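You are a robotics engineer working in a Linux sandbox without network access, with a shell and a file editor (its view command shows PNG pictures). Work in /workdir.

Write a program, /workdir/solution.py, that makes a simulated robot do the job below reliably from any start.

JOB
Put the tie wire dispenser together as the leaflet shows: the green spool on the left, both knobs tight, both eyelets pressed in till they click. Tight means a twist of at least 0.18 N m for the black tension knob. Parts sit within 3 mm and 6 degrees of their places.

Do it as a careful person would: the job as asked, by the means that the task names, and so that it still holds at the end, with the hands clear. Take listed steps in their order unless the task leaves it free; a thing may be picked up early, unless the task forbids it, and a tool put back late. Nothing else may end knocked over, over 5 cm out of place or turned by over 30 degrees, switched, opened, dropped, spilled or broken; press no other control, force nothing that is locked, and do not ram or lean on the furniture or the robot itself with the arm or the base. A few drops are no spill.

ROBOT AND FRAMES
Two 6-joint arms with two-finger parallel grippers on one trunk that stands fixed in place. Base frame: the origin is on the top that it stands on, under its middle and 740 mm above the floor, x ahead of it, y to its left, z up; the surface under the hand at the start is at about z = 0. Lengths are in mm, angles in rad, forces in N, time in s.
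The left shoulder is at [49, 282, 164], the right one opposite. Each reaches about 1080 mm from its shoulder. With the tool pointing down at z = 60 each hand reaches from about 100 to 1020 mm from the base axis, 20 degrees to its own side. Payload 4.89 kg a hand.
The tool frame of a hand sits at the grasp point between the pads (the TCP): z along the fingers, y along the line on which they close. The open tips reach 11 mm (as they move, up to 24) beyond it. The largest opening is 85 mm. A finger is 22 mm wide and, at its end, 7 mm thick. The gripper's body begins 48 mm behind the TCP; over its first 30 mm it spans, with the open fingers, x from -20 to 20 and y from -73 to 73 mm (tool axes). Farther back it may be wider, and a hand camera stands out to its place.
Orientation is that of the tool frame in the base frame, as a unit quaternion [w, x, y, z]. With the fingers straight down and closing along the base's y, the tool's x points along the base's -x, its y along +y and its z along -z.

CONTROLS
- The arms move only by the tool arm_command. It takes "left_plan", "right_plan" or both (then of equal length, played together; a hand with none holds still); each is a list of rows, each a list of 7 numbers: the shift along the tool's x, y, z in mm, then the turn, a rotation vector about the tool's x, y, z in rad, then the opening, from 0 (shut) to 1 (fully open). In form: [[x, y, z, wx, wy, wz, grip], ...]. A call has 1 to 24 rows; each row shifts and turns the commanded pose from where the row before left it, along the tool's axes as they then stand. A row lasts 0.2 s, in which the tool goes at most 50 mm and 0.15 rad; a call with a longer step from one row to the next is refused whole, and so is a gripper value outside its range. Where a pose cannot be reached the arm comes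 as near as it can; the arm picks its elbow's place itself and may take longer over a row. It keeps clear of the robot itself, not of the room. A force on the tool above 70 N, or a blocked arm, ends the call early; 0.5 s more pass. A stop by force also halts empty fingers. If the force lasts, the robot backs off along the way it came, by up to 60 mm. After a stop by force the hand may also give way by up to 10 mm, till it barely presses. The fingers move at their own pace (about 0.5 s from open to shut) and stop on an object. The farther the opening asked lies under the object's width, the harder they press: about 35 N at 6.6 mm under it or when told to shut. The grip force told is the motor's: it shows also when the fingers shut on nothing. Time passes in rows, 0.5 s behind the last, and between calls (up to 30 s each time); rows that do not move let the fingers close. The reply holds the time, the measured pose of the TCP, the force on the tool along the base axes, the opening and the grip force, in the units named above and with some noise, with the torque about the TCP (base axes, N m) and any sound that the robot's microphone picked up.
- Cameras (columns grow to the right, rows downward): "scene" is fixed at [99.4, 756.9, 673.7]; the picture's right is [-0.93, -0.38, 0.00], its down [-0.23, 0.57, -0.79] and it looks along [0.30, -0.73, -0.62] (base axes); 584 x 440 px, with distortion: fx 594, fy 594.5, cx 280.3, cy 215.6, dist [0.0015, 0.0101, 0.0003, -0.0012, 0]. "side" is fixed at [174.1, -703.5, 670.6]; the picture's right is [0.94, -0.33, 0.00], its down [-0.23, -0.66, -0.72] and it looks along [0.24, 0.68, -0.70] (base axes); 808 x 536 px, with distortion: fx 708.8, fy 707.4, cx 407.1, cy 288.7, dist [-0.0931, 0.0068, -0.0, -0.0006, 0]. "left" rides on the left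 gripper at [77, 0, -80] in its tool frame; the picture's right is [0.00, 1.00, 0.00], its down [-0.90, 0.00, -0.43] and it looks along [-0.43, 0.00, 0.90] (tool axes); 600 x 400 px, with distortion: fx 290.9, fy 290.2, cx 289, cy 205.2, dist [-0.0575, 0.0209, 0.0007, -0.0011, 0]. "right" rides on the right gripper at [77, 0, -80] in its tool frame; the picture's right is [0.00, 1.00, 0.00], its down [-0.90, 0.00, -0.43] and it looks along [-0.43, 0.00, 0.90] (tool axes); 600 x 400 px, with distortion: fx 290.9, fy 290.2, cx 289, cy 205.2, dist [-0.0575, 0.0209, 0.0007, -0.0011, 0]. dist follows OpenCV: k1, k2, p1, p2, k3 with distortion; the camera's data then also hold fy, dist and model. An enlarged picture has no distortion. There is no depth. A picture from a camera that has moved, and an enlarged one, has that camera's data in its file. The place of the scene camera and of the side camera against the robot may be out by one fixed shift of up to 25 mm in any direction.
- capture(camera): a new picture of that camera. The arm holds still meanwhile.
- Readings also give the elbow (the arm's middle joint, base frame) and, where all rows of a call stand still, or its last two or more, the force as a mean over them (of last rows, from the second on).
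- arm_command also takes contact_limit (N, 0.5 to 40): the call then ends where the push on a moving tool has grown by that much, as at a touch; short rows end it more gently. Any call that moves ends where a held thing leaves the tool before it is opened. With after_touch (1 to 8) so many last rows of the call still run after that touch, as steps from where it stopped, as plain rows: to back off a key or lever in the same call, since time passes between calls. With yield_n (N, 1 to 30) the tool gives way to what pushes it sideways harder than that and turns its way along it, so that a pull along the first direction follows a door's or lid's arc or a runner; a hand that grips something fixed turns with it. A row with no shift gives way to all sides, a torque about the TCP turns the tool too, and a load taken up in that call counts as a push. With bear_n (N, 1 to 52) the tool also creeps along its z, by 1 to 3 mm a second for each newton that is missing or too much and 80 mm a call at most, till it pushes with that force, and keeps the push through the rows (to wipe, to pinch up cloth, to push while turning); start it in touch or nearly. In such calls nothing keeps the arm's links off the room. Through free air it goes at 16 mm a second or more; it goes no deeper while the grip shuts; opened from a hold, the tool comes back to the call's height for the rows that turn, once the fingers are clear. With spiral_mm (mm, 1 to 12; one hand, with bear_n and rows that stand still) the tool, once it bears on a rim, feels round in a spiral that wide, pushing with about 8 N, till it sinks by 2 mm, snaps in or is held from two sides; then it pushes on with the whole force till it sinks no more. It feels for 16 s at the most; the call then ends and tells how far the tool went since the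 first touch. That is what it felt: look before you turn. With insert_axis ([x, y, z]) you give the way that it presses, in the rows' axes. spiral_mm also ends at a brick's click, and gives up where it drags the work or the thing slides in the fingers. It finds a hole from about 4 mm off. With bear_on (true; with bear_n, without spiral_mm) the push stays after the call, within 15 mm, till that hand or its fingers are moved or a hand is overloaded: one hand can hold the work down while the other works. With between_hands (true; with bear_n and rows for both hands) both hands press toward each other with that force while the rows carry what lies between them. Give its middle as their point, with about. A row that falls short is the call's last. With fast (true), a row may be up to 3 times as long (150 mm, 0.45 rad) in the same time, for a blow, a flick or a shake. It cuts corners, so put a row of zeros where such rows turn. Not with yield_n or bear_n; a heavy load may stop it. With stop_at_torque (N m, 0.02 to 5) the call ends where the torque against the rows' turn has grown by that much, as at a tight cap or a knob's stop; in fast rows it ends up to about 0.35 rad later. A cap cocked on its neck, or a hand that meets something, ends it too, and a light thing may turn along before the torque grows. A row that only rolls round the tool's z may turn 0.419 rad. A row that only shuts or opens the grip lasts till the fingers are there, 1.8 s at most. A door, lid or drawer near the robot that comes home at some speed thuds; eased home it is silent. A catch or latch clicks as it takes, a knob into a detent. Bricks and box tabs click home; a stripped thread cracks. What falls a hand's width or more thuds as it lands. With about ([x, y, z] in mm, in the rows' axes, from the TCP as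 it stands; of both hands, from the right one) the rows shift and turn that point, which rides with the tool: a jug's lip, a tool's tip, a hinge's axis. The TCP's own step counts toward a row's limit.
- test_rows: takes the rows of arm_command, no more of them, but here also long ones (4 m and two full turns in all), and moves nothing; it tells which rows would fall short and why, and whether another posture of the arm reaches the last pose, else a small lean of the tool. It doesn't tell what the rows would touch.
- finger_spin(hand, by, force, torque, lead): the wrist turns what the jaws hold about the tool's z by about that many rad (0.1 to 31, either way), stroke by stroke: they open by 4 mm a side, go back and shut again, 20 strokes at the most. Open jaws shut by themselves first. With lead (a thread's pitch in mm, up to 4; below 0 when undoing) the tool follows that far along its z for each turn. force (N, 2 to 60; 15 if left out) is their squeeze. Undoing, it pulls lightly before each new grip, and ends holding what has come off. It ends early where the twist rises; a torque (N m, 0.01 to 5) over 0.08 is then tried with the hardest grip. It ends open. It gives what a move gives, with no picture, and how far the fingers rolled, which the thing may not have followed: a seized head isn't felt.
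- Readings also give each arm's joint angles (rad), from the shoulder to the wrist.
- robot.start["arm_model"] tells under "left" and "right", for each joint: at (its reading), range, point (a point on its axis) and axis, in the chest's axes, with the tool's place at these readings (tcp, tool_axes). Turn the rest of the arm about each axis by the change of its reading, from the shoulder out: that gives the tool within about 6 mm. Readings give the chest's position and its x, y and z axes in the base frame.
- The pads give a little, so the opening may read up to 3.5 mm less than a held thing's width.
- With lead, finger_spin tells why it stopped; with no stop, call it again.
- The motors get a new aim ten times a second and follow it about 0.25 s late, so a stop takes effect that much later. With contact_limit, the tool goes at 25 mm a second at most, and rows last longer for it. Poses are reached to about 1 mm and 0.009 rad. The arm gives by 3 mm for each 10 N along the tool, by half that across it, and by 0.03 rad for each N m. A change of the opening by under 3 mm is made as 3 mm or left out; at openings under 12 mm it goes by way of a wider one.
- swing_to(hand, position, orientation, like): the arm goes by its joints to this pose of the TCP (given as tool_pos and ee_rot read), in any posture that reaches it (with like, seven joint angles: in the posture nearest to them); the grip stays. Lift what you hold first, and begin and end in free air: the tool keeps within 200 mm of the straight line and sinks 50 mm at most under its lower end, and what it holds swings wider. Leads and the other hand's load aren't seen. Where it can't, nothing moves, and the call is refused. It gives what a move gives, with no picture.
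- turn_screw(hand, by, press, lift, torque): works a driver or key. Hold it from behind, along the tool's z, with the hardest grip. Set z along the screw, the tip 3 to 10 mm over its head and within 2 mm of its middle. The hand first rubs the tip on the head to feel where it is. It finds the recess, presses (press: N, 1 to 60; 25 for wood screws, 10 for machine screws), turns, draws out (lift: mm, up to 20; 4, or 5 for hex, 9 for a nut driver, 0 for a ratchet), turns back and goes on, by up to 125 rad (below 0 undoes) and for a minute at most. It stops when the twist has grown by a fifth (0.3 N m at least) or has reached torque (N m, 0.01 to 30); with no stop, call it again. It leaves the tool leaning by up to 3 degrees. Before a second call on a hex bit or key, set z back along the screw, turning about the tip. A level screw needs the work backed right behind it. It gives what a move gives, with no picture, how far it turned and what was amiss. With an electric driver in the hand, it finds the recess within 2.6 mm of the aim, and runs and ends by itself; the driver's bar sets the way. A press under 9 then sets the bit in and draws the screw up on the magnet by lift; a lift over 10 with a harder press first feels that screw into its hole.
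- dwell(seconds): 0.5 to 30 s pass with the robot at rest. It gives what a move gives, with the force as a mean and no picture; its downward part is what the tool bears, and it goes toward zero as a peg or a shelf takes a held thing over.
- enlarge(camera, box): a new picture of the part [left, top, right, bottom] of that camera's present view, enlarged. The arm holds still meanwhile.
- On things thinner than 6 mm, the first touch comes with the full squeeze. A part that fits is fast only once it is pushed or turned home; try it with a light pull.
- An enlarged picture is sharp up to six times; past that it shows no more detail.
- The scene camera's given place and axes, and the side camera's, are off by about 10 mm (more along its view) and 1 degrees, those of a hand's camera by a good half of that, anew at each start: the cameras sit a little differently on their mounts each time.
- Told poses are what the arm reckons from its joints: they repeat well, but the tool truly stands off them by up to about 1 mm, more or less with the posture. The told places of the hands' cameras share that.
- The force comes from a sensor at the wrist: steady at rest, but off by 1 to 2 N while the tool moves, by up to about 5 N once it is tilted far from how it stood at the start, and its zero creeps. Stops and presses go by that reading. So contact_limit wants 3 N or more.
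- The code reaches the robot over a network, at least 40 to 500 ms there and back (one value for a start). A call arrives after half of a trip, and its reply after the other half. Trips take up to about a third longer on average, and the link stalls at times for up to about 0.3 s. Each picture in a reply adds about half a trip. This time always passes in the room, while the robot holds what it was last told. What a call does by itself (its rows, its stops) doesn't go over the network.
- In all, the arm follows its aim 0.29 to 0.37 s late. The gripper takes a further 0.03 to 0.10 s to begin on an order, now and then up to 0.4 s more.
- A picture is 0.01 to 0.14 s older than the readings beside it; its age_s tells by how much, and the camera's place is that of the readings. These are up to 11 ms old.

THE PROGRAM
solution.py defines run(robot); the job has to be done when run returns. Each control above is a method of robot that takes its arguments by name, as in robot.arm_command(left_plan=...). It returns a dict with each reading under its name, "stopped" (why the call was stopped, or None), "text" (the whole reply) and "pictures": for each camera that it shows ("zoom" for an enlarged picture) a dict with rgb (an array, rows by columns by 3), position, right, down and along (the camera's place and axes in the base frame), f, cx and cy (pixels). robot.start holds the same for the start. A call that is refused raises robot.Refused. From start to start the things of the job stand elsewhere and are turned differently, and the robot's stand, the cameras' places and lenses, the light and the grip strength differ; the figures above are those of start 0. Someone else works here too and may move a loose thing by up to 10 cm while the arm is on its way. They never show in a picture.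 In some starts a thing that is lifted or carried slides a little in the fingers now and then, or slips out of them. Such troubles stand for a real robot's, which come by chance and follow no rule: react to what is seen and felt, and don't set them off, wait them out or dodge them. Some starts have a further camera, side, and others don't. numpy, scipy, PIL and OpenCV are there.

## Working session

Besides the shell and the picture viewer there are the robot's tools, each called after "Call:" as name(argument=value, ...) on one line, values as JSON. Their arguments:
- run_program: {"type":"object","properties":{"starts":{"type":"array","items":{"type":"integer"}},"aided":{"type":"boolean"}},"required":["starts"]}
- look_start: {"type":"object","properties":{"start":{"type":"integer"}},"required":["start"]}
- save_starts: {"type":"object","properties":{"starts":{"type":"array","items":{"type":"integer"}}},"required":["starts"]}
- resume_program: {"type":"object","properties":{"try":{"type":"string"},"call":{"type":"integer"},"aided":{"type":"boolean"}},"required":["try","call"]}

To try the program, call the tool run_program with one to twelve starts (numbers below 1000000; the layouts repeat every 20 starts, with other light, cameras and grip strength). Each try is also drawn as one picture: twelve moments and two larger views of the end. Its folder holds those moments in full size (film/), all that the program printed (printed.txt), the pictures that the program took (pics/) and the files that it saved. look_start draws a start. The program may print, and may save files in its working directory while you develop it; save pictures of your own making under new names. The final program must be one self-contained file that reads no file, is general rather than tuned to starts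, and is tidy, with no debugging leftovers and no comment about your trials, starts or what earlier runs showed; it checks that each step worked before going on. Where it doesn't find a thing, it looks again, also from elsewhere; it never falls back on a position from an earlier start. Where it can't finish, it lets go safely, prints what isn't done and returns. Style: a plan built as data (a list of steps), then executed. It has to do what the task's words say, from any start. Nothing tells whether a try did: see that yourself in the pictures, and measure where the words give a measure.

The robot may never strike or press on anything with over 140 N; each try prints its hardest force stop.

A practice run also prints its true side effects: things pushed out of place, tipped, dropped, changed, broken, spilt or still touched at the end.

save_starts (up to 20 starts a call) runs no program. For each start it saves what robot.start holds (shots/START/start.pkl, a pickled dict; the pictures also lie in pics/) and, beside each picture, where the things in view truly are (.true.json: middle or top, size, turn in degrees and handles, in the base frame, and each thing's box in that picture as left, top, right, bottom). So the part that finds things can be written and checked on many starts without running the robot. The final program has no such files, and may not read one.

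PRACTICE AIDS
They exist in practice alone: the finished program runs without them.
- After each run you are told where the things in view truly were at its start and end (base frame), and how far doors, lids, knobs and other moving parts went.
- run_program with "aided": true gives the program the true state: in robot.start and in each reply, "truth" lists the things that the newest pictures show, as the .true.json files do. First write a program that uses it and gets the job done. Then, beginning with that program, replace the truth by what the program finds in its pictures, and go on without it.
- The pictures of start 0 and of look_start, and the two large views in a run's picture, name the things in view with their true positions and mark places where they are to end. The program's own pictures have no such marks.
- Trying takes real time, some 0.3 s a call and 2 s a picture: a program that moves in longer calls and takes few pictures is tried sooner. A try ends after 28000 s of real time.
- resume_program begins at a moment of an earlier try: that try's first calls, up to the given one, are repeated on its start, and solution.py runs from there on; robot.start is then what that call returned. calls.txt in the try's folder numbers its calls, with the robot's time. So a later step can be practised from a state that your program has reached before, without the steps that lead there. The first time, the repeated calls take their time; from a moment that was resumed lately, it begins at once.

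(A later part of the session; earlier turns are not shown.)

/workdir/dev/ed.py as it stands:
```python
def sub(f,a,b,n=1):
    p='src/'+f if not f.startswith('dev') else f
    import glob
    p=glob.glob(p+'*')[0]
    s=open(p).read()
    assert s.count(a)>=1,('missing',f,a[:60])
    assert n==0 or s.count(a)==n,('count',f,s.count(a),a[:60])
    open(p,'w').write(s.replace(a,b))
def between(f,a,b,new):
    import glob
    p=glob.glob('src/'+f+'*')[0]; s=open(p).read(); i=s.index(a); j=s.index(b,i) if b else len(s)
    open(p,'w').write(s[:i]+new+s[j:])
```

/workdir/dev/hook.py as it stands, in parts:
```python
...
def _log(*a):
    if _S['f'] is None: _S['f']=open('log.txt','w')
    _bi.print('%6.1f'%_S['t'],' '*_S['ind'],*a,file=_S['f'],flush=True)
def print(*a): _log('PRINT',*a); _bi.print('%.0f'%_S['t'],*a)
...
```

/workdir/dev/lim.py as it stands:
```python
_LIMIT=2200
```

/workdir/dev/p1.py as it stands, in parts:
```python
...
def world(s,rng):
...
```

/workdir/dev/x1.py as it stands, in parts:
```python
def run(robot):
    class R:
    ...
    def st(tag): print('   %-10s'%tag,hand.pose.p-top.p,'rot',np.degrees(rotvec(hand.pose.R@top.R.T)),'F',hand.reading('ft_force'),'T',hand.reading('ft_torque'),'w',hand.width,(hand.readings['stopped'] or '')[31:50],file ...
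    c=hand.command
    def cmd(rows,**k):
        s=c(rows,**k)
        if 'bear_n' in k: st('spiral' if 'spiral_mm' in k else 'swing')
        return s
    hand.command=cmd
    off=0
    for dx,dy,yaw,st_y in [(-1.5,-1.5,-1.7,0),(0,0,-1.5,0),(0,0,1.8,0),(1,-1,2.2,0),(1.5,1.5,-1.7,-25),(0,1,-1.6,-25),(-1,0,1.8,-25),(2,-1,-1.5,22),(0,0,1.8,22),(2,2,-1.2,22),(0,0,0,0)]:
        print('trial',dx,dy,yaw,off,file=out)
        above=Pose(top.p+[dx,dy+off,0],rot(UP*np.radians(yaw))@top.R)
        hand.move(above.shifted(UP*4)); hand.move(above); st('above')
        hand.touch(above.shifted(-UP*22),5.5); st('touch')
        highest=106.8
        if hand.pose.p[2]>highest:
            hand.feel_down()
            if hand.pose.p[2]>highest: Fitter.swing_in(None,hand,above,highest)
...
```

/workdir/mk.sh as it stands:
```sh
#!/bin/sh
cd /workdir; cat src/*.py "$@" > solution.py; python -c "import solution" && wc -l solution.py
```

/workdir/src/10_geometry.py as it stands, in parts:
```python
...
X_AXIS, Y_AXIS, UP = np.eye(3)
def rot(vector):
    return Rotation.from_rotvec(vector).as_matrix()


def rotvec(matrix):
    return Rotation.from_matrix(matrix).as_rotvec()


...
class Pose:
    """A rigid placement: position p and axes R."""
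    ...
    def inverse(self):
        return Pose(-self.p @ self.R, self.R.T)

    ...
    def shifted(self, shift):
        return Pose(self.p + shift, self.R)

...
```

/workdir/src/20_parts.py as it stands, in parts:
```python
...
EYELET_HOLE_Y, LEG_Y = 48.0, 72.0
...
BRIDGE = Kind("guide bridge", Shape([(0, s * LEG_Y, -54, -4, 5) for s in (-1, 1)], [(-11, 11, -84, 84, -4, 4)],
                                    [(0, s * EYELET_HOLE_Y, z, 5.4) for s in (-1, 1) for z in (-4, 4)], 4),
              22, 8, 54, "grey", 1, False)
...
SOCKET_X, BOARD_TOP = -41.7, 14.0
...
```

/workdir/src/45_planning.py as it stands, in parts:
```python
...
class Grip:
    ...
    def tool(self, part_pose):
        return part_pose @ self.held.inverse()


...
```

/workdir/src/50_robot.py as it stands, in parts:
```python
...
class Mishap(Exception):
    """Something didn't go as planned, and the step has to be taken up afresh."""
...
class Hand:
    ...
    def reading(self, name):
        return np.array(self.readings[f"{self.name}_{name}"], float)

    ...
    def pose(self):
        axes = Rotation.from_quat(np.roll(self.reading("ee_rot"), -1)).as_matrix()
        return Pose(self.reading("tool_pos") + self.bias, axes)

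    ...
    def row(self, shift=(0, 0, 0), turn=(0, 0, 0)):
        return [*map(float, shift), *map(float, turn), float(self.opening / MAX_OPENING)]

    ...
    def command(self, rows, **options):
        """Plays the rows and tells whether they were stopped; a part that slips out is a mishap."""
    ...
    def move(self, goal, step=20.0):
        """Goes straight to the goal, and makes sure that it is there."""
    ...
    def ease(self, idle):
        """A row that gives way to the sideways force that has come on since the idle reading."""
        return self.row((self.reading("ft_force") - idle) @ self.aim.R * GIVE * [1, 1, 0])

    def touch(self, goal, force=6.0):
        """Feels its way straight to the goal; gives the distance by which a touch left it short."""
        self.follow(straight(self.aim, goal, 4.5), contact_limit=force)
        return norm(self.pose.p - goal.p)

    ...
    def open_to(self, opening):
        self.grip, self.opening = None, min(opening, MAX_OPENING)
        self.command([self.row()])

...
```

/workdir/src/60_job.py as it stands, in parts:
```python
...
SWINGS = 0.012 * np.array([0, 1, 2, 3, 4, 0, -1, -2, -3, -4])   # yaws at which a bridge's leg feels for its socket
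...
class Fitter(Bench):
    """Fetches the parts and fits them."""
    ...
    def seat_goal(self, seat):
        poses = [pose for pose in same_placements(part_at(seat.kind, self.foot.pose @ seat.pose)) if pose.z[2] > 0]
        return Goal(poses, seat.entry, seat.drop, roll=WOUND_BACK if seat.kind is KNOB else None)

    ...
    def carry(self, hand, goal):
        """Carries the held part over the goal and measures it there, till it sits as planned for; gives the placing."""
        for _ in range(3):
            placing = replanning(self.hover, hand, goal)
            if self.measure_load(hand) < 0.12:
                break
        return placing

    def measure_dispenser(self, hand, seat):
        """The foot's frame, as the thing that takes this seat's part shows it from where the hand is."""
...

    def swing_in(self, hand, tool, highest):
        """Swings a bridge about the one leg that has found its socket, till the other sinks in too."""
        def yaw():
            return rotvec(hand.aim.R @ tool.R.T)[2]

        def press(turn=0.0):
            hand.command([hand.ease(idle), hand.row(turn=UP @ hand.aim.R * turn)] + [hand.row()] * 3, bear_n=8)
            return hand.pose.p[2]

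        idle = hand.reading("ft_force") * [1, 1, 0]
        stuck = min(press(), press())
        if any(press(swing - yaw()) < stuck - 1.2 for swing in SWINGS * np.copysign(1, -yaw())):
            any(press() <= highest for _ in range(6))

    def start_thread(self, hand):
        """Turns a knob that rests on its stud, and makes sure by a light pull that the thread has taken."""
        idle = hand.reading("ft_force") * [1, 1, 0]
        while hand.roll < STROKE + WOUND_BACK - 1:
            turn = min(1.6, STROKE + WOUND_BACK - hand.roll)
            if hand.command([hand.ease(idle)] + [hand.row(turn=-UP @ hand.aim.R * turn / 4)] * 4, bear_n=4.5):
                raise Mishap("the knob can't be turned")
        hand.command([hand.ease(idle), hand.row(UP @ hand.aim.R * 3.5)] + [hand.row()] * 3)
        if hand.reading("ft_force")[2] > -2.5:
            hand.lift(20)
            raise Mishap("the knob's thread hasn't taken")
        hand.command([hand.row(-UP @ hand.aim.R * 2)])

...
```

```bash
cd /workdir && cat > /tmp/e.py <<'EOF'
exec(open('dev/ed.py').read())
between('60','''    def swing_in(self''','''    def start_thread''','''    def swing_in(self, hand, tool, highest):
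        """Swings a bridge about the one leg that has found its socket, and bears on wherever it sinks."""
        def yaw():
            return rotvec(hand.aim.R @ tool.R.T)[2]

        idle = hand.reading("ft_force") * [1, 1, 0]
        for swing in [yaw(), *SWINGS * np.copysign(1, -yaw())]:
            height = np.inf
            while highest < hand.pose.p[2] < height - 0.5:
                height, turn = hand.pose.p[2], UP @ hand.aim.R * (swing - yaw())
                hand.command([hand.ease(idle), hand.row(turn=turn)] + [hand.row()] * 3, bear_n=8)

''')
sub('dev/x1','[(-1.5,-1.5,-1.7,0),(0,0,-1.5,0),(0,0,1.8,0),(1,-1,2.2,0),(1.5,1.5,-1.7,-25),(0,1,-1.6,-25),(-1,0,1.8,-25),(2,-1,-1.5,22),(0,0,1.8,22),(2,2,-1.2,22),(0,0,0,0)]','[(-1.5,-1.5,-1.7,0),(0,0,1.8,-25),(-1,0,1.8,-25),(-2,1,-1.3,-50),(1,1,1.5,-50),(-1,-1,-1.5,-70),(1.5,-1,1.2,-70),(-1.5,1,-1.2,22),(0,0,1.8,22),(-2,0,-1.5,0),(2,2,1.5,0)]')
EOF
python /tmp/e.py; ./mk.sh dev/x1.py; sed -n 105,142p src/40_arm.py
```

```text
2074 solution.py
        rows = np.cumsum([0] + [np.max(np.divide(a.gap(b), (0.9 * ROW_SHIFT, 0.95 * ROW_TURN))) + 1e-6
                                for a, b in zip(poses, poses[1:])])
        return [self.arm.chain(first + (last - first) * share)[0]
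                for share in np.interp(np.linspace(0, rows[-1], int(rows[-1]) + 2), rows, shares)]

    def climb(self, start, level, opening, load):
        """Poses from start up to the level, straight or else on a slant from or to the arm's base; None if barred."""
        rise, least = level - start.p[2], min(self.slack(start, opening, load, 0.1), 0) - 1
        if rise <= 0:
            return [start]
        outward = unit((start.p - SHOULDER * self.arm.mirror) * [1, 1, 0])
        for slant in (0, 0.5, -0.5, 1.2, -1.2):
            leg = straight(start, start.shifted(rise * (UP + slant * outward)), 30)
            if all(self.slack(pose, opening, load, 0.1) > least for pose in leg):
                return [start] + leg
        return None

    def routes(self, start, goal, opening, load):
        """Clear ways to the goal, the lowest first: up, across and down."""
        def slack(pose):
            return self.slack(pose, opening, load, 0.1)

        climb = lru_cache(None)(self.climb)
        levels = [level for level in range(60, 480, 35) if level > min(start.p[2], goal.p[2]) + 15]
        tightest = max(min(0, slack(start), slack(goal)) - 2, -15)
        for wanted, level in itertools.product((TRAVEL_SLACK, 5, tightest), [0] + levels):
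            up, down = (climb(pose, level, opening, load) for pose in (start, goal))
            across = up and down and self.swing(up[-1], down[-1])
            if across and all(slack(pose) >= wanted for pose in down[-1:] + across):
                yield up[1:] + across[1:] + down[-2::-1]

    def detours(self, start, goal, opening, load):
        """Clear ways to the goal through a pose in which the tool stands upright, high over the board."""
        for y in (start.p[1], goal.p[1], self.arm.side * 200):
            via = Pose([330, np.clip(y, -250, 250), 330], downward())
            legs = [next(self.routes(a, b, opening, load), None) for a, b in ((start, via), (via, goal))]
            if all(legs):
                yield legs[0] + legs[1]
```

Call:
resume_program(try="027_start1012", call=452, aided=true)

```text
start 1012: the program ran to its end; ended at 1048 s after 141 calls; force stops 0; side effects: ties guide is still touched; picture: runs/032_start1012/film.png
truly, at the start (base frame, mm): wire guide bridge middle [478.0, -240.0, 27.0], turned -150.0 degrees; cork brake pad middle [278.0, 462.0, 19.0], turned -96.0 degrees; green wire spool middle [424.0, 433.0, 39.0], turned -15.0 degrees; blue thrust collar middle [187.0, 293.0, 6.0], turned 107.0 degrees; cork brake pad middle [337.0, 220.0, 19.0], turned -16.0 degrees; bare wire spool middle [438.0, 312.0, 39.0], turned -166.0 degrees; blue thrust collar middle [232.0, 394.0, 20.0], turned 161.0 degrees; black tension knob middle [242.0, -140.0, 22.0], turned -19.0 degrees; white guide eyelet middle [398.0, -148.0, 23.0], turned 73.0 degrees; black tension knob middle [184.0, -196.0, 8.0], turned 176.0 degrees; white guide eyelet middle [306.0, -164.0, 23.0], turned 137.0 degrees;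 tie wire leaflet middle [643.0, 144.0, 133.0], turned -88.0 degrees; red dispenser foot middle [375.0, 80.0, 62.0], turned -90.0 degrees; tie wire work board middle [365.0, 80.0, 14.0], turned -90.0 degrees
truly, at the end (base frame, mm): wire guide bridge middle [333.0, 81.0, 84.0], turned 90.0 degrees; cork brake pad middle [402.0, 128.0, 34.0], turned -159.0 degrees; green wire spool middle [403.0, 128.0, 64.0], turned -76.0 degrees; blue thrust collar middle [403.0, 128.0, 95.0], turned 91.0 degrees; cork brake pad middle [402.0, 32.0, 34.0], turned 16.0 degrees; bare wire spool middle [402.0, 32.0, 64.0], turned 164.0 degrees; blue thrust collar middle [402.0, 32.0, 95.0], turned 115.0 degrees; black tension knob middle [402.0, 32.0, 109.0], turned 120.0 degrees; white guide eyelet middle [398.0, -148.0, 23.0], turned 72.0 degrees; black tension knob middle [403.0, 128.0, 109.0], turned -17.0 degrees; white guide eyelet middle [306.0, -164.0, 23.0], turned 137.0 degrees; red dispenser foot middle [375.0, 80.0, 62.0], turned -90.0 degrees; tie wire work board middle [365.0, 80.0, 14.0], turned -90.0 degrees; tie wire leaflet middle [643.0, 144.0, 133.0], turned -88.0 degrees
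-1.5 -1.5 -1.7 0   -> IN
0 0 1.8 0   -> IN
-1 0 1.8 -25   -> IN
-2 1 -1.3 -25   -> IN
1 1 1.5 -50   -> IN
-1 -1 -1.5 -50   -> IN
1.5 -1 1.2 -70   -> IN
-1.5 1 -1.2 -70   -> IN
0 0 1.8 22   -> IN
-2 0 -1.5 22   -> IN
2 2 1.5 0   -> IN
```

```bash
cd /workdir && cut -c1-110 runs/032_start1012/x.txt | grep -v "regrip\|above\|touch"
```

```text
trial -1.5 -1.5 -1.7 0
   spiral     [ -2.3   3.8 -11.4] rot [-0.72  0.09 -3.25] F [ 0.6  1.2 -1.9] T [ 0.02 -0.01  0.01] w 22.1 t sa
   swing      [ -2.2   4.4 -13.3] rot [-1.05  0.1  -3.25] F [0.2 5.4 5.2] T [-0.06  0.09  0.03] w 22.1 
   swing      [ -2.2   4.5 -13.4] rot [-1.05  0.09 -3.17] F [0.2 5.7 5.5] T [-0.11  0.09  0.03] w 22.1 
   swing      [ -2.    4.6 -13.6] rot [-1.05 -0.23 -2.12] F [2.  0.6 7.3] T [-0.01 -0.09 -0.16] w 22.1 
   swing      [ -1.6   4.3 -13.7] rot [-1.05 -0.24 -1.39] F [2.8 0.9 7.2] T [-0.1  -0.11 -0.17] w 22.1 
   swing      [ -1.3   4.3 -13.9] rot [-0.97 -0.16 -0.9 ] F [2.7 0.5 4.2] T [-0.06 -0.08 -0.2 ] w 22.1 
   swing      [ -0.7   3.5 -15.9] rot [-0.97 -0.32  0.23] F [ 2.8 -1.7  3.5] T [ 0.13 -0.15 -0.05] w 22.1 
   swing      [ -0.7   3.2 -18.5] rot [-1.14 -0.16  0.23] F [ 1.6 -3.4  3.4] T [0.1 0.  0. ] w 22.1 
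   lift       [-0.3 -0.3  4.9] rot [ 0.24 -0.08 -0.25] F [ 0.4 -0.1 -1.7] T [0.04 0.08 0.04] w 22.1 
trial 0 0 1.8 0
   spiral     [  0.6  -0.1 -20.2] rot [-0.89  0.57  0.24] F [-0.3  0.4  1.3] T [-0.01 -0.04  0.06] w 22.1 t sa
   lift       [ -0.1 -24.9   5.5] rot [ 0.08 -0.08  0.32] F [ 0.1  0.4 -1.7] T [-0.07  0.02  0.01] w 22.1 
trial -1 0 1.8 -25
   spiral     [ -1.2 -25.  -21.5] rot [ 0.81 -0.65  0.07] F [-0.3  0.8  0.7] T [-0.17 -0.02  0.01] w 22.1 t sa
   lift       [  0.2 -24.9   5. ] rot [ 0.24 -0.08  0.07] F [-0.2  0.3 -1.6] T [-0.06  0.    0.  ] w 22.1 
trial -2 1 -1.3 -25
   spiral     [ -1.3 -20.1 -10.8] rot [-1.78  0.5  -1.55] F [ 0.7 -1.6 -0.6] T [ 0.02 -0.1  -0.04] w 22.1 t sa
   swing      [ -1.  -20.2 -11. ] rot [-1.7   0.58 -1.39] F [-0.8  0.3  7.3] T [0.07 0.06 0.  ] w 22.1 
   swing      [ -1.3 -20.1 -11.1] rot [-1.78  0.33 -1.39] F [ 0.8 -0.5  7.3] T [ 0.03 -0.05  0.02] w 22.1 
   swing      [ -1.  -20.6 -12.6] rot [-1.78  0.01 -0.42] F [ 1.  -4.6  6.2] T [ 0.08 -0.05  0.04] w 22.1 
   swing      [ -0.9 -20.7 -12.8] rot [-1.78  0.01 -0.17] F [ 1.8 -1.2  6.4] T [ 0.05 -0.04  0.11] w 22.1 
   swing      [ -0.4 -21.3 -15. ] rot [-1.94  0.33  0.07] F [ 1.8 -5.1  3.9] T [ 0.07 -0.07 -0.09] w 22.1 
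   swing      [ -0.2 -22.1 -17.7] rot [-1.94  0.33  0.07] F [ 1.6 -5.   4.6] T [ 0.06 -0.01 -0.07] w 22.1 
   swing      [ -0.2 -23.1 -19.9] rot [-1.94  0.33  0.07] F [ 1.2 -5.2  4.7] T [ 0.06 -0.04 -0.04] w 22.1 
   lift       [ -0.3 -50.1   5.7] rot [-0.08  0.24  0.24] F [ 0.1  0.5 -1.8] T [-0.13  0.02  0.03] w 22.1 
trial 1 1 1.5 -50
   spiral     [  0.7 -50.3 -20.4] rot [0.73 0.73 0.24] F [-0.2  0.1  0.5] T [-0.03  0.02  0.01] w 22.1 t sank 
   lift       [  0.  -49.8   5.8] rot [-0.49 -0.16  0.23] F [-0.4  0.3 -1.9] T [-0.09 -0.04  0.  ] w 22.1 
trial -1 -1 -1.5 -50
   spiral     [ -0.5 -50.7 -21.5] rot [-0.24 -0.08 -0.09] F [0.5 0.1 0.4] T [ 0.    0.   -0.04] w 22.1 t sank 
   lift       [ -0.2 -70.    4.8] rot [ 0.16  0.16 -0.09] F [ 0.   0.  -1.8] T [-0.07  0.01  0.01] w 22.1 
trial 1.5 -1 1.2 -70
   spiral     [  0.9 -70.2 -20.1] rot [ 0.49  0.48 -0.  ] F [-0.2  0.6  0.5] T [-0.07  0.05  0.05] w 22.1 t sa
   lift       [ -0.5 -70.5   5. ] rot [-0.24  0.24 -0.01] F [-0.3 -0.2 -1.6] T [-0.01 -0.02  0.02] w 22.1 
trial -1.5 1 -1.2 -70
   spiral     [ -0.8 -71.1 -20.8] rot [ 0.81 -0.49  0.07] F [-0.8  0.3  0.5] T [ 0.03 -0.04  0.08] w 22.1 t sa
   lift       [-0.2 21.9  5.1] rot [-0.   -0.    0.07] F [ 0.1  0.4 -2. ] T [-0.01  0.02  0.02] w 22.1 
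trial 0 0 1.8 22
   spiral     [  0.4  26.3 -14.6] rot [-1.3  -0.16  1.53] F [ 0.3 -0.5  0.8] T [0.03 0.01 0.03] w 22.1 t sank 
   swing      [  0.5  26.3 -14.7] rot [-1.3  -0.16  1.53] F [-1.2  0.8  5.9] T [-0.01  0.05  0.05] w 22.1 
   swing      [  0.5  26.3 -14.8] rot [-1.3  -0.16  1.53] F [-1.   0.7  5.9] T [-0.03  0.09  0.04] w 22.1 
   swing      [  0.5  26.4 -14.9] rot [-1.38 -0.41  2.34] F [ 1.2 -0.8  4.9] T [ 0.02 -0.07 -0.07] w 22.1 
   swing      [  0.6  26.5 -15. ] rot [-1.47 -0.49  3.15] F [ 0.9 -0.2  7.7] T [ 0.01 -0.05 -0.1 ] w 22.1 
   swing      [  0.8  26.5 -15.1] rot [-1.47 -0.5   3.72] F [ 1.6 -1.1  4.5] T [ 0.07 -0.02 -0.08] w 22.1 
   swing      [  1.1  26.6 -15.2] rot [-1.47 -0.5   4.37] F [ 0.9 -0.4  7. ] T [ 0.02 -0.02 -0.02] w 22.1 
   swing      [  0.8  26.6 -15.4] rot [-1.38 -0.08  2.18] F [-1.7  0.6  7.9] T [0.03 0.1  0.25] w 22.1 
   swing      [  0.7  26.6 -15.4] rot [-1.54 -0.08  1.53] F [-1.   0.6  7.8] T [0.   0.15 0.22] w 22.1 
   swing      [  0.4  26.3 -15.8] rot [-1.46  0.17  0.23] F [-2.  -1.6  7.6] T [ 0.04  0.13 -0.03] w 22.1 
   swing      [  0.1  25.3 -17. ] rot [-1.38 -0.08 -0.25] F [-1.2 -3.9  4.9] T [0.06 0.11 0.06] w 22.1 
   swing      [ -0.3  24.9 -19.3] rot [-1.54 -0.24 -0.17] F [-0.3 -3.9  5.9] T [-0.01  0.04  0.05] w 22.1 
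   lift       [-0.2 22.4  5. ] rot [ 0.08 -0.08 -0.01] F [-0.4  0.2 -1.9] T [ 0.03 -0.05  0.02] w 22.1 
trial -2 0 -1.5 22
   spiral     [ -0.8  26.1 -14.7] rot [-0.72  0.09 -2.28] F [-0.4  0.2  0.5] T [-0.05 -0.05 -0.09] w 22.1 t sa
   swing      [ -0.7  26.1 -14.7] rot [-0.72  0.09 -2.2 ] F [-1.5  1.2  5.5] T [-0.05  0.05 -0.06] w 22.1 
   swing      [ -0.3  26.1 -14.9] rot [-0.73  0.25 -1.39] F [-1.8  0.9  7.4] T [ 0.12  0.06 -0.08] w 22.1 
   swing      [ -0.5  25.5 -15.7] rot [-0.73 -0.4  -0.42] F [ 1.9 -2.   5.5] T [-0.03 -0.16  0.02] w 22.1 
   swing      [ -0.3  25.5 -16.1] rot [-0.73 -0.24 -0.25] F [ 1.3 -0.9  7.5] T [ 0.12 -0.06  0.16] w 22.1 
   swing      [ -0.3  25.  -18.1] rot [-0.57 -0.24  0.07] F [ 0.8 -4.3  4.1] T [ 0.06 -0.07  0.01] w 22.1 
   lift       [ 0.  -0.2  4.7] rot [ 0.16 -0.   -0.01] F [-0.3 -0.1 -2. ] T [ 0.05 -0.03  0.  ] w 22.1 
trial 2 2 1.5 0
   spiral     [  1.7   4.5 -12.5] rot [-1.3  -0.    1.37] F [ 0.1 -2.  -0.6] T [0.2  0.01 0.05] w 22.1 t sank 
   swing      [  1.9   4.3 -12.9] rot [-1.46  0.16  1.53] F [-1.1 -0.2  5. ] T [0.11 0.12 0.06] w 22.1 
   swing      [  1.7   4.4 -13. ] rot [-1.62 -0.    1.53] F [-0.4 -4.6  6.8] T [0.07 0.05 0.06] w 22.1 
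   swing      [  1.8   4.7 -12.8] rot [-1.63 -0.    1.85] F [-1.   0.1  7.7] T [ 0.05  0.04 -0.11] w 22.1 
   swing      [  1.5   4.7 -12.9] rot [-1.63 -0.49  2.66] F [ 1.4 -1.2  7. ] T [ 0.04 -0.09 -0.17] w 22.1 
   swing      [  1.7   4.8 -13. ] rot [-1.71 -0.41  3.23] F [ 2.2 -0.9  7.2] T [-0.02 -0.11 -0.23] w 22.1 
   swing      [  2.2   4.8 -13. ] rot [-1.55 -0.41  3.88] F [ 2.1 -1.3  4.7] T [-0.03 -0.16 -0.2 ] w 22.1 
   swing      [  1.7   5.  -13.1] rot [-1.71  0.08  1.85] F [-1.4 -3.6  5.4] T [-0.03  0.2   0.18] w 22.1 
   swing      [  1.7   5.  -13.2] rot [-1.7   0.24  1.37] F [-1.9  0.1  8.4] T [0.02 0.14 0.3 ] w 22.1 
   swing      [  1.5   4.4 -14.2] rot [-1.7   0.57  0.4 ] F [-2.9 -3.4  7.3] T [0.07 0.21 0.03] w 22.1 
   swing      [  1.5   4.4 -14.5] rot [-1.78  0.49  0.4 ] F [-2.7 -3.2  6.5] T [0.04 0.23 0.  ] w 22.1 
   swing      [  0.4   3.6 -16. ] rot [-1.54  0.25 -0.25] F [-1.7 -5.   5.2] T [0.08 0.1  0.1 ] w 22.1 
   swing      [  0.4   3.4 -18. ] rot [-1.54  0.25 -0.25] F [-1.1 -4.7  4.5] T [0.05 0.11 0.1 ] w 22.1 
   lift       [-0.2 -0.2  4.6] rot [ 0.08 -0.08  0.24] F [ 0.2  0.  -1.3] T [0.01 0.06 0.01] w 22.1 
```

```bash
cd /workdir && cat > dev/x2.py <<'EOF'

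ATTEMPTS=16
_bp=build_plan
def build_plan():
    p=_bp(); return p[:5]+[s for s in p if s.name=='guide bridge']+p[-1:]
_F=[('beside',1,1),('beside',-1,-1),('rim',1,1),('off',-17,0)]
_pi=Fitter.put_in
def _put(s,hand,seat):
    if seat.kind is not BRIDGE or not _F: return _pi(s,hand,seat)
    f=_F.pop(0); _log('FAULT',f); _bi.print('FAULT',f)
    placing=s.carry(hand,s.seat_goal(seat)); frame=s.measure_dispenser(hand,seat)
    tool=hand.grip.tool(frame@s.foot.pose.inverse()@placing.pose)
    if f[0]=='off': tool=tool.shifted([f[1],f[2],0])
    else:
        leg=Pose(frame.world([SOCKET_X,f[1]*LEG_Y,0])); a=(0.125 if f[0]=='beside' else 0.04)*-f[2]
        tool=leg@Pose(R=rot(UP*a))@leg.inverse()@tool
    above=tool.shifted(UP*19); hand.move(above.shifted(UP*max(hand.pose.p[2]-above.p[2],0))); hand.move(above)
    hand.touch(tool,5.5); hand.open_to(hand.width+12)
    raise Mishap('injected')
Fitter.put_in=_put
EOF
./mk.sh dev/hook.py dev/lim.py dev/x2.py
```

```text
2162 solution.py
```

Call:
run_program(starts=[1012,13,7], aided=true)

```text
start 1012: the program ran to its end; ended at 814 s after 553 calls; force stops 0; side effects: none; picture: runs/033_start1012/film.png
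truly, at the start (base frame, mm): wire guide bridge middle [478.0, -240.0, 27.0], turned -150.0 degrees; cork brake pad middle [278.0, 462.0, 19.0], turned -96.0 degrees; green wire spool middle [424.0, 433.0, 39.0], turned -15.0 degrees; blue thrust collar middle [187.0, 293.0, 6.0], turned 107.0 degrees; cork brake pad middle [337.0, 220.0, 19.0], turned -16.0 degrees; bare wire spool middle [438.0, 312.0, 39.0], turned -166.0 degrees; blue thrust collar middle [232.0, 394.0, 20.0], turned 161.0 degrees; black tension knob middle [242.0, -140.0, 22.0], turned -19.0 degrees; white guide eyelet middle [398.0, -148.0, 23.0], turned 73.0 degrees; black tension knob middle [184.0, -196.0, 8.0], turned 176.0 degrees; white guide eyelet middle [306.0, -164.0, 23.0], turned 137.0 degrees; tie wire leaflet middle [643.0, 144.0, 133.0], turned -88.0 degrees; red dispenser foot middle [375.0, 80.0, 62.0], turned -90.0 degrees; tie wire work board middle [365.0, 80.0, 14.0], turned -90.0 degrees
truly, at the end (base frame, mm): wire guide bridge middle [333.0, 80.0, 59.0], turned -90.0 degrees; cork brake pad middle [402.0, 128.0, 35.0], turned -158.0 degrees; green wire spool middle [402.0, 128.0, 64.0], turned -75.0 degrees; blue thrust collar middle [187.0, 293.0, 6.0], turned 107.0 degrees; cork brake pad middle [402.0, 32.0, 34.0], turned 16.0 degrees; bare wire spool middle [402.0, 32.0, 64.0], turned 165.0 degrees; blue thrust collar middle [232.0, 394.0, 20.0], turned 161.0 degrees; black tension knob middle [242.0, -140.0, 22.0], turned -19.0 degrees; white guide eyelet middle [398.0, -148.0, 23.0], turned 73.0 degrees; black tension knob middle [184.0, -196.0, 8.0], turned 176.0 degrees; white guide eyelet middle [306.0, -164.0, 23.0], turned 137.0 degrees
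FAULT ('beside', 1, 1)
317 guide bridge: injected
FAULT ('beside', -1, -1)
362 guide bridge: injected
433 guide bridge: no guide bridge is to be seen
FAULT ('rim', 1, 1)
493 guide bridge: injected
529 guide bridge: the guide bridge is caught on something
556 guide bridge: the guide bridge is caught on something
583 guide bridge: the guide bridge is caught on something
611 guide bridge: the guide bridge is caught on something
639 guide bridge: the guide bridge is caught on something
FAULT ('off', -17, 0)
676 guide bridge: injected
814 The dispenser is put together.

start 13: the program ran to its end; ended at 855 s after 781 calls; force stops 0; side effects: none; picture: runs/033_start13/film.png
truly, at the start (base frame, mm): wire guide bridge middle [392.0, -427.0, 43.0], turned 168.0 degrees; cork brake pad middle [149.0, 91.0, 12.0], turned -56.0 degrees; green wire spool middle [456.0, 371.0, 39.0], turned -15.0 degrees; blue thrust collar middle [128.0, 168.0, 6.0], turned 125.0 degrees; cork brake pad middle [243.0, 348.0, 19.0], turned 1.0 degrees; bare wire spool middle [346.0, 175.0, 39.0], turned 116.0 degrees; blue thrust collar middle [218.0, 9.0, 20.0], turned 69.0 degrees; black tension knob middle [142.0, -227.0, 8.0], turned -154.0 degrees; white guide eyelet middle [215.0, -137.0, 23.0], turned 112.0 degrees; black tension knob middle [198.0, -309.0, 22.0], turned 14.0 degrees; white guide eyelet middle [252.0, -319.0, 23.0], turned 81.0 degrees; tie wire leaflet middle [593.0, -60.0, 133.0], turned -92.0 degrees; red dispenser foot middle [325.0, -20.0, 62.0], turned -90.0 degrees; tie wire work board middle [315.0, -20.0, 14.0], turned -90.0 degrees
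truly, at the end (base frame, mm): wire guide bridge middle [283.0, -20.0, 59.0], turned -90.0 degrees; cork brake pad middle [352.0, 28.0, 35.0], turned -81.0 degrees; green wire spool middle [352.0, 28.0, 64.0], turned -59.0 degrees; blue thrust collar middle [128.0, 168.0, 6.0], turned 125.0 degrees; cork brake pad middle [352.0, -68.0, 34.0], turned -14.0 degrees; bare wire spool middle [352.0, -68.0, 64.0], turned 87.0 degrees; blue thrust collar middle [218.0, 9.0, 20.0], turned 69.0 degrees; black tension knob middle [142.0, -227.0, 8.0], turned -154.0 degrees; white guide eyelet middle [215.0, -137.0, 23.0], turned 112.0 degrees; black tension knob middle [198.0, -309.0, 22.0], turned 14.0 degrees; white guide eyelet middle [252.0, -319.0, 23.0], turned 81.0 degrees
FAULT ('beside', 1, 1)
233 guide bridge: injected
291 guide bridge: no guide bridge is to be seen
362 guide bridge: no guide bridge is to be seen
432 guide bridge: no guide bridge is to be seen
503 guide bridge: no guide bridge is to be seen
573 guide bridge: no guide bridge is to be seen
643 guide bridge: no guide bridge is to be seen
FAULT ('beside', -1, -1)
725 guide bridge: injected
FAULT ('rim', 1, 1)
763 guide bridge: injected
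FAULT ('off', -17, 0)
800 guide bridge: injected
855 The dispenser is put together.

start 7: the program ran to its end; ended at 472 s after 358 calls; force stops 0; side effects: none; picture: runs/033_start7/film.png
truly, at the start (base frame, mm): wire guide bridge middle [291.0, -416.0, 16.0], turned -33.0 degrees; cork brake pad middle [271.0, 103.0, 19.0], turned 2.0 degrees; green wire spool middle [430.0, 388.0, 39.0], turned -15.0 degrees; blue thrust collar middle [183.0, 353.0, 6.0], turned -26.0 degrees; cork brake pad middle [317.0, 254.0, 19.0], turned -136.0 degrees; bare wire spool middle [425.0, 248.0, 39.0], turned 47.0 degrees; blue thrust collar middle [218.0, 293.0, 20.0], turned 161.0 degrees; black tension knob middle [250.0, -170.0, 22.0], turned 144.0 degrees; white guide eyelet middle [346.0, -186.0, 23.0], turned 39.0 degrees; black tension knob middle [224.0, -260.0, 22.0], turned 135.0 degrees; white guide eyelet middle [375.0, -290.0, 24.0], turned -90.0 degrees; tie wire leaflet middle [651.0, 6.0, 133.0], turned -89.0 degrees; red dispenser foot middle [375.0, 30.0, 62.0], turned -90.0 degrees; tie wire work board middle [365.0, 30.0, 14.0], turned -90.0 degrees
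truly, at the end (base frame, mm): wire guide bridge middle [333.0, 29.0, 59.0], turned -90.0 degrees; cork brake pad middle [402.0, -18.0, 34.0], turned -31.0 degrees; green wire spool middle [402.0, 78.0, 64.0], turned -59.0 degrees; blue thrust collar middle [183.0, 353.0, 6.0], turned -26.0 degrees; cork brake pad middle [401.0, 78.0, 35.0], turned -165.0 degrees; bare wire spool middle [402.0, -19.0, 64.0], turned 7.0 degrees; blue thrust collar middle [218.0, 293.0, 20.0], turned 161.0 degrees; black tension knob middle [250.0, -170.0, 22.0], turned 144.0 degrees; white guide eyelet middle [346.0, -186.0, 23.0], turned 39.0 degrees; black tension knob middle [224.0, -260.0, 22.0], turned 135.0 degrees; white guide eyelet middle [375.0, -290.0, 24.0], turned -90.0 degrees
FAULT ('beside', 1, 1)
261 guide bridge: injected
FAULT ('beside', -1, -1)
299 guide bridge: injected
FAULT ('rim', 1, 1)
338 guide bridge: injected
369 guide bridge: the guide bridge is caught on something
393 guide bridge: the guide bridge is caught on something
FAULT ('off', -17, 0)
425 guide bridge: injected
472 The dispenser is put together.
```

```bash
cd /workdir && awk '/FAULT/{f=1} f{print}' runs/033_start13/log.txt | grep -v "travel\| c[0-9]" | cut -c1-220 | head -60
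```

```text
 221.6   FAULT ('beside', 1, 1)
 221.6   > carry right <goal [283.  -20.7  84.1]>
 221.6    > hover right <goal [283.  -20.7  84.1]>
 226.6    < hover <placing [283.  -20.7  84.1] drop 0>
 226.6    > measure_load right
 226.6     #045 fit_held <guide bridge [191.9 -20.2 145. ] z[0.    0.003 1.   ]> -> <guide bridge [192.  -20.1 144.8] z[0.   0.01 1.  ]> m 0.78 err [-0.  -1.3 -0.2] tilt 1/0  0.3s
 226.6    < measure_load 0.01
 226.6   < carry <placing [283.  -20.7  84.1] drop 0>
 226.6   > measure_dispenser right <seat guide bridge +0>
 226.6    #046 refit <thing [324.3 -20.4  14.3] z[-0. -0.  1.]> -> <thing [324.2 -21.7  14.2] z[-0. -0.  1.]> m 0.75   0.2s
 226.6   < measure_dispenser [324.2 -21.7  14.2] z[-0. -0.  1.]
 233.2   ! Mishap injected
 233.2  PRINT guide bridge: injected
 233.2  > recover
 237.7   > inspect right <guide bridge [282.6 -20.   89.3] z[-0. -0.  1.]>
 239.4    #047 recognise <guide bridge [282.5  -8.1  65. ] z[0.006 0.139 0.99 ]> -> None  1.0s
 244.1    #048 recognise <guide bridge [294.5 -19.9  65. ] z[0.006 0.139 0.99 ]> -> None  2.4s
 244.1    ! Mishap the guide bridge isn't where it was seen
 244.1  > place <seat guide bridge +0>
 244.1   > fetch <seat guide bridge +0>
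 244.1    > search [guide bridge]
 244.1     > overlook 0
 252.0     #049 recognise <guide bridge [ 354.8 -441.6   65. ] z[ 0.139 -0.006  0.99 ]> -> None  0.8s
 252.0     #050 recognise <guide bridge [ 465.4 -197.3   65. ] z[-0.01  -0.139  0.99 ]> -> None  1.0s
 252.0     #051 recognise <guide bridge [ 461.2 -208.7   65. ] z[-0.011 -0.139  0.99 ]> -> None  1.2s
 252.0     #052 recognise <guide bridge [ 71.1 305.8  65. ] z[0.008 0.139 0.99 ]> -> None  0.8s
 252.0     > overlook 1
 260.8     #053 recognise <guide bridge [468.1 -75.3  65. ] z[-0.011 -0.139  0.99 ]> -> None  1.4s
 260.8     #054 recognise <guide bridge [200.3 -37.6  65. ] z[-0.006 -0.139  0.99 ]> -> None  1.6s
 260.8     #055 recognise <guide bridge [ 450.5 -243.6   65. ] z[0.006 0.139 0.99 ]> -> None  1.4s
 260.8     #056 recognise <guide bridge [473.6 109.6  65. ] z[-0.01  -0.139  0.99 ]> -> None  1.2s
 260.8     #057 recognise <guide bridge [ 451.2 -178.3   65. ] z[0.004 0.139 0.99 ]> -> None  1.3s
 260.8     #058 recognise <guide bridge [157.9 359.1  65. ] z[0.036 0.135 0.99 ]> -> None  1.3s
 260.8     > overlook 2
 275.9     #059 recognise <guide bridge [  79.9 -193.9   65. ] z[-0.093 -0.104  0.99 ]> -> None  1.2s
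 275.9     #060 recognise <guide bridge [149.6 324.5  65. ] z[-0.057  0.128  0.99 ]> -> None  0.9s
 275.9     #061 recognise <guide bridge [ 203.6 -248.6   65. ] z[-0.008  0.139  0.99 ]> -> None  1.2s
 275.9     #062 recognise <guide bridge [134.9 172.4  65. ] z[0.086 0.11  0.99 ]> -> None  1.2s
 275.9     #063 recognise <guide bridge [ 214.6 -271.1   65. ] z[-0.062 -0.125  0.99 ]> -> None  1.3s
 275.9     #064 recognise <guide bridge [149.6 145.6  65. ] z[-0.102 -0.095  0.99 ]> -> None  1.2s
 275.9     #065 recognise <guide bridge [186.9 203.5  65. ] z[-0.049 -0.131  0.99 ]> -> None  1.2s
 275.9     #066 recognise <guide bridge [ 200.  -232.4   65. ] z[-0.02   0.138  0.99 ]> -> None  1.2s
 275.9     > overlook 3
 291.3     #067 recognise <guide bridge [ 452.5 -683.    65. ] z[0.005 0.139 0.99 ]> -> None  0.7s
 291.3     #068 recognise <guide bridge [ 379.8 -556.9   65. ] z[-0.139  0.006  0.99 ]> -> None  0.8s
 291.3     #069 recognise <guide bridge [378.7 407.9  65. ] z[-0.139  0.004  0.99 ]> -> None  0.7s
 291.3     #070 recognise <guide bridge [ 459.7 -409.2   65. ] z[0.005 0.139 0.99 ]> -> None  0.8s
 291.3     #071 recognise <guide bridge [150.7 325.   65. ] z[-0.02   0.138  0.99 ]> -> None  1.0s
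 291.3     #072 recognise <guide bridge [427.7 407.9  65. ] z[-0.139  0.004  0.99 ]> -> None  0.7s
 291.3     #073 recognise <guide bridge [ 553.5 -261.1   65. ] z[-0.134 -0.038  0.99 ]> -> None  0.7s
 291.3     #074 recognise <guide bridge [ 560.5 -290.5   65. ] z[ 0.139 -0.011  0.99 ]> -> None  0.9s
 291.3     #075 recognise <guide bridge [ 538.  -671.4   65. ] z[ 0.067 -0.122  0.99 ]> -> None  0.5s
 291.3     #076 recognise <guide bridge [ 560.5 -185.6   65. ] z[-0.122 -0.068  0.99 ]> -> None  0.6s
 291.3    ! Mishap no guide bridge is to be seen
 291.3   ! Mishap no guide bridge is to be seen
 291.3  PRINT guide bridge: no guide bridge is to be seen
 291.3  > recover
 304.7   > inspect right <guide bridge [282.6 -20.   89.3] z[-0. -0.  1.]>
 310.1    #077 recognise <guide bridge [285.1 -15.6  65. ] z[0.006 0.139 0.99 ]> -> None  1.0s
 315.8    #078 recognise <guide bridge [288.5 -30.2  65. ] z[0.006 0.139 0.99 ]> -> None  2.3s
```

```bash
cd /workdir && awk '/FAULT \(.rim/{f=1} f{print}' runs/033_start1012/log.txt | grep -v "travel" | cut -c1-200 | sed -n 14,75p
```

```text
 490.7   c342 L 3  [330.9  78.3 123.4] F [-0.1  0.1 -0.6] Tz 0.040 w 22.1 g 20.0 j6 -1.04   
 492.1   c343 L 5 {'contact_limit': 5.5} [331.   78.3 118.6] F [-0.1  0.8  0.9] Tz 0.030 w 22.1 g 19.6 j6 -1.04  stopped in row 3 (left hand): the force on the tool changed by as much as was asked; th
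 493.4   c344 L 1  [330.9  78.3 118.6] F [0.3 0.4 0.7] Tz 0.030 w 34.3 g 0.1 j6 -1.04   
 493.4   ! Mishap injected
 493.4  PRINT guide bridge: injected
 493.4  > recover
 494.7   c345 L 1  [331.   78.3 118.6] F [0.1 0.3 0.4] Tz 0.030 w 44.5 g 0.1 j6 -1.04   
 496.3   c346 L 4  [330.2  78.7 199.8] F [0.7 0.1 0.2] Tz 0.010 w 44.5 g 0.1 j6 -1.04   
 497.4   c347 R 1  [ 370.  -559.4  399.7] F [0.1 0.1 0. ] Tz 0.000 w 85.3 g 0.2 j6 -0.83   
 498.5   c348 R 1  [ 370.  -559.4  399.7] F [0.3 0.2 0.2] Tz 0.000 w 85.3 g 0.0 j6 -0.83   
 498.5   > inspect left <guide bridge [334.   79.4  88.6] z[-0. -0.  1.]>
 500.5     c350 L 4  [333.8 127.6 269.5] F [ 0.5 -0.1 -0.3] Tz 0.020 w 85.3 g 0.1 j6 -1.10   
 500.5    #098 recognise <guide bridge [334.1  68.   65. ] z[0.005 0.139 0.99 ]> -> <guide bridge [331.9  83.7  95.8] z[-0.064  0.065  0.996]> m 0.81 err [2.5 0.1 1.9] tilt 5/5  1.0s
 506.1     c353 L 14  [284.5  84.  277.2] F [ 0.3  0.3 -0.3] Tz 0.020 w 85.3 g 0.0 j6 0.65   
 506.1    #099 recognise <guide bridge [346.8  84.   65. ] z[0.011 0.139 0.99 ]> -> <guide bridge [331.8  83.   94.2] z[-0.023  0.086  0.996]> m 0.81 0.78 err [ 1.4 -1.1  0.3] tilt 5/5  2.3s
 506.1   < inspect <guide bridge [331.8  83.   94.2] z[-0.023  0.086  0.996]>
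 506.1  > place <seat guide bridge +0>
 506.1   > fetch <seat guide bridge +0>
 506.1    > inspect left <guide bridge [331.8  83.   94.2] z[-0.023  0.086  0.996]>
 510.4      c356 L 2  [284.5  84.2 275.4] F [0.  0.3 0.2] Tz 0.030 w 85.3 g 0.0 j6 0.64   
 510.4     #100 recognise <guide bridge [345.9  83.2  65. ] z[0.011 0.139 0.99 ]> -> <guide bridge [332.9  82.5  92.3] z[-0.047  0.06   0.997]> m 0.81 err [ 3.1 -1.  -1.6] tilt 4/5  1.0s
 515.9      c359 L 14  [332.7 130.3 274. ] F [0.  0.3 0.4] Tz 0.020 w 85.3 g 0.0 j6 -1.10   
 515.9     #101 recognise <guide bridge [333.1  69.4  65. ] z[0.009 0.139 0.99 ]> -> <guide bridge [332.1  83.4  93.9] z[-0.049  0.083  0.995]> m 0.75 0.82 err [ 2.3 -0.7  0. ] tilt 6/5  2.2s
 515.9    < inspect <guide bridge [332.1  83.4  93.9] z[-0.049  0.083  0.995]>
 515.9    > pick_up <guide bridge [332.1  83.4  93.9] z[-0.049  0.083  0.995]> <seat guide bridge +0> <goal [333.4  79.9  83.9]> left
 515.9     > plan_fetch <guide bridge [332.1  83.4  93.9] z[-0.049  0.083  0.995]> <seat guide bridge +0> <goal [333.4  79.9  83.9]> left
 515.9     < plan_fetch <pick left <top tau 0 held [ 0.  0. 20.] z[ 0.  0. -1.]> open 40 <goal [333.4  79.9  83.9]> cost 0.1>
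 515.9     > grasp left <guide bridge [332.1  83.4  93.9] z[-0.049  0.083  0.995]> <top tau 0 held [ 0.  0. 20.] z[ 0.  0. -1.]> 40 <guide bridge [332.1  83.4  93.9] z[-0.049  0.083  0.995]>
 520.5       c362 L 4  [328.1  90.7 174.2] F [0.7 0.3 0.4] Tz 0.000 w 40.0 g 0.1 j6 -1.07   
 520.5      #102 refit <guide bridge [332.1  83.4  93.9] z[-0.049  0.083  0.995]> -> <guide bridge [331.4  83.1  93.9] z[-0.049  0.083  0.995]> m 0.74 err [ 1.7 -1.   0. ] tilt 6/5  0.2s
 522.5      c364 L 2  [329.   87.5 136.2] F [0.  0.  0.2] Tz 0.030 w 40.0 g 0.1 j6 -1.07   
 524.6      c365 L 5 {'contact_limit': 6.0} [330.9  85.6 114.2] F [0.3 0.3 0.1] Tz 0.020 w 40.0 g 0.1 j6 -1.06   
 526.2      c366 L 1  [331.   85.6 114.3] F [ 0.6 -0.1  0.3] Tz 0.040 w 22.4 g 19.6 j6 -1.06   
 527.7     c367 L 6 {'contact_limit': 12} [329.7  85.9 115.4] F [-1.6 -0.3  0.2] Tz 0.100 w 22.1 g 19.9 j6 -1.06  stopped in row 3 (left hand): the force on the tool changed by as much as was asked; t
 529.0     c368 L 1  [330.5  85.5 115.5] F [-0.4  0.   0.1] Tz 0.010 w 34.3 g 0.1 j6 -1.06   
 529.0     ! Mishap the guide bridge is caught on something
 529.0    ! Mishap the guide bridge is caught on something
 529.0   ! Mishap the guide bridge is caught on something
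 529.0  PRINT guide bridge: the guide bridge is caught on something
 529.0  > recover
 530.3   c369 L 1  [330.5  85.5 115.4] F [ 0.  -0.1  0.2] Tz 0.030 w 44.5 g 0.0 j6 -1.07   
 532.0   c370 L 4  [329.9  85.8 201. ] F [ 0.7  0.2 -0.4] Tz -0.010 w 44.7 g 0.0 j6 -1.07   
 533.1   c371 R 1  [ 370.  -559.4  399.7] F [0.  0.1 0.1] Tz 0.000 w 85.3 g 0.1 j6 -0.83   
 534.1   c372 R 1  [ 370.  -559.4  399.7] F [0.1 0.  0.2] Tz 0.000 w 85.3 g 0.0 j6 -0.83   
 534.1  > place <seat guide bridge +0>
 534.1   > fetch <seat guide bridge +0>
 534.1    > inspect left <guide bridge [332.1  83.4  93.9] z[-0.049  0.083  0.995]>
 536.1      c374 L 4  [331.7 131.9 276. ] F [ 0.4  0.  -0.2] Tz 0.010 w 84.8 g 0.1 j6 -1.10   
 536.1     #103 recognise <guide bridge [332.3  69.5  65. ] z[0.011 0.139 0.99 ]> -> <guide bridge [330.6  83.6  96.2] z[0.028 0.058 0.998]> m 0.82 err [-0.1  0.1  2.2] tilt 4/5  0.9s
 541.5      c377 L 14  [283.4  83.8 277.1] F [ 0.4  0.2 -0.4] Tz 0.040 w 84.8 g 0.1 j6 0.65   
 541.5     #104 recognise <guide bridge [345.6  83.9  65. ] z[0.01  0.139 0.99 ]> -> <guide bridge [331.2  83.1  93.8] z[-0.06   0.086  0.995]> m 0.82 0.78 err [ 2.7 -1.1 -0. ] tilt 6/5  2.2s
 541.5    < inspect <guide bridge [331.2  83.1  93.8] z[-0.06   0.086  0.995]>
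 541.5    > pick_up <guide bridge [331.2  83.1  93.8] z[-0.06   0.086  0.995]> <seat guide bridge +0> <goal [333.4  79.9  83.9]> left
 541.5     > plan_fetch <guide bridge [331.2  83.1  93.8] z[-0.06   0.086  0.995]> <seat guide bridge +0> <goal [333.4  79.9  83.9]> left
 541.5     < plan_fetch <pick left <top tau 0 held [ 0.  0. 20.] z[ 0.  0. -1.]> open 40 <goal [333.4  79.9  83.9]> cost 0.1>
 541.5     > grasp left <guide bridge [331.2  83.1  93.8] z[-0.06   0.086  0.995]> <top tau 0 held [ 0.  0. 20.] z[ 0.  0. -1.]> 40 <guide bridge [331.2  83.1  93.8] z[-0.06   0.086  0.995]>
 548.2       c380 L 14  [326.7  90.7 174.3] F [ 0.6 -0.2  0.3] Tz 0.020 w 39.5 g 0.1 j6 -1.07   
 548.2      #105 refit <guide bridge [331.2  83.1  93.8] z[-0.06   0.086  0.995]> -> <guide bridge [330.9  82.6  93.8] z[-0.06   0.086  0.995]> m 0.79 err [ 2.4 -1.6 -0. ] tilt 6/5  0.2s
 550.0      c382 L 2  [328.8  86.8 136.4] F [ 0.3 -0.1  0.8] Tz 0.030 w 39.5 g 0.1 j6 -1.06   
 552.0      c383 L 5 {'contact_limit': 6.0} [329.5  85.1 114.3] F [ 0.4 -0.1  0.2] Tz 0.030 w 39.5 g 0.1 j6 -1.06   
 553.3      c384 L 1  [329.5  85.1 114.5] F [0.8 0.1 0.9] Tz 0.040 w 22.4 g 19.6 j6 -1.06   
 554.8     c385 L 6 {'contact_limit': 12} [329.   85.5 115.6] F [-1.3  1.  -0.8] Tz 0.100 w 22.1 g 20.1 j6 -1.05  stopped in row 3 (left hand): the force on the tool changed by as much as was asked; t
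```

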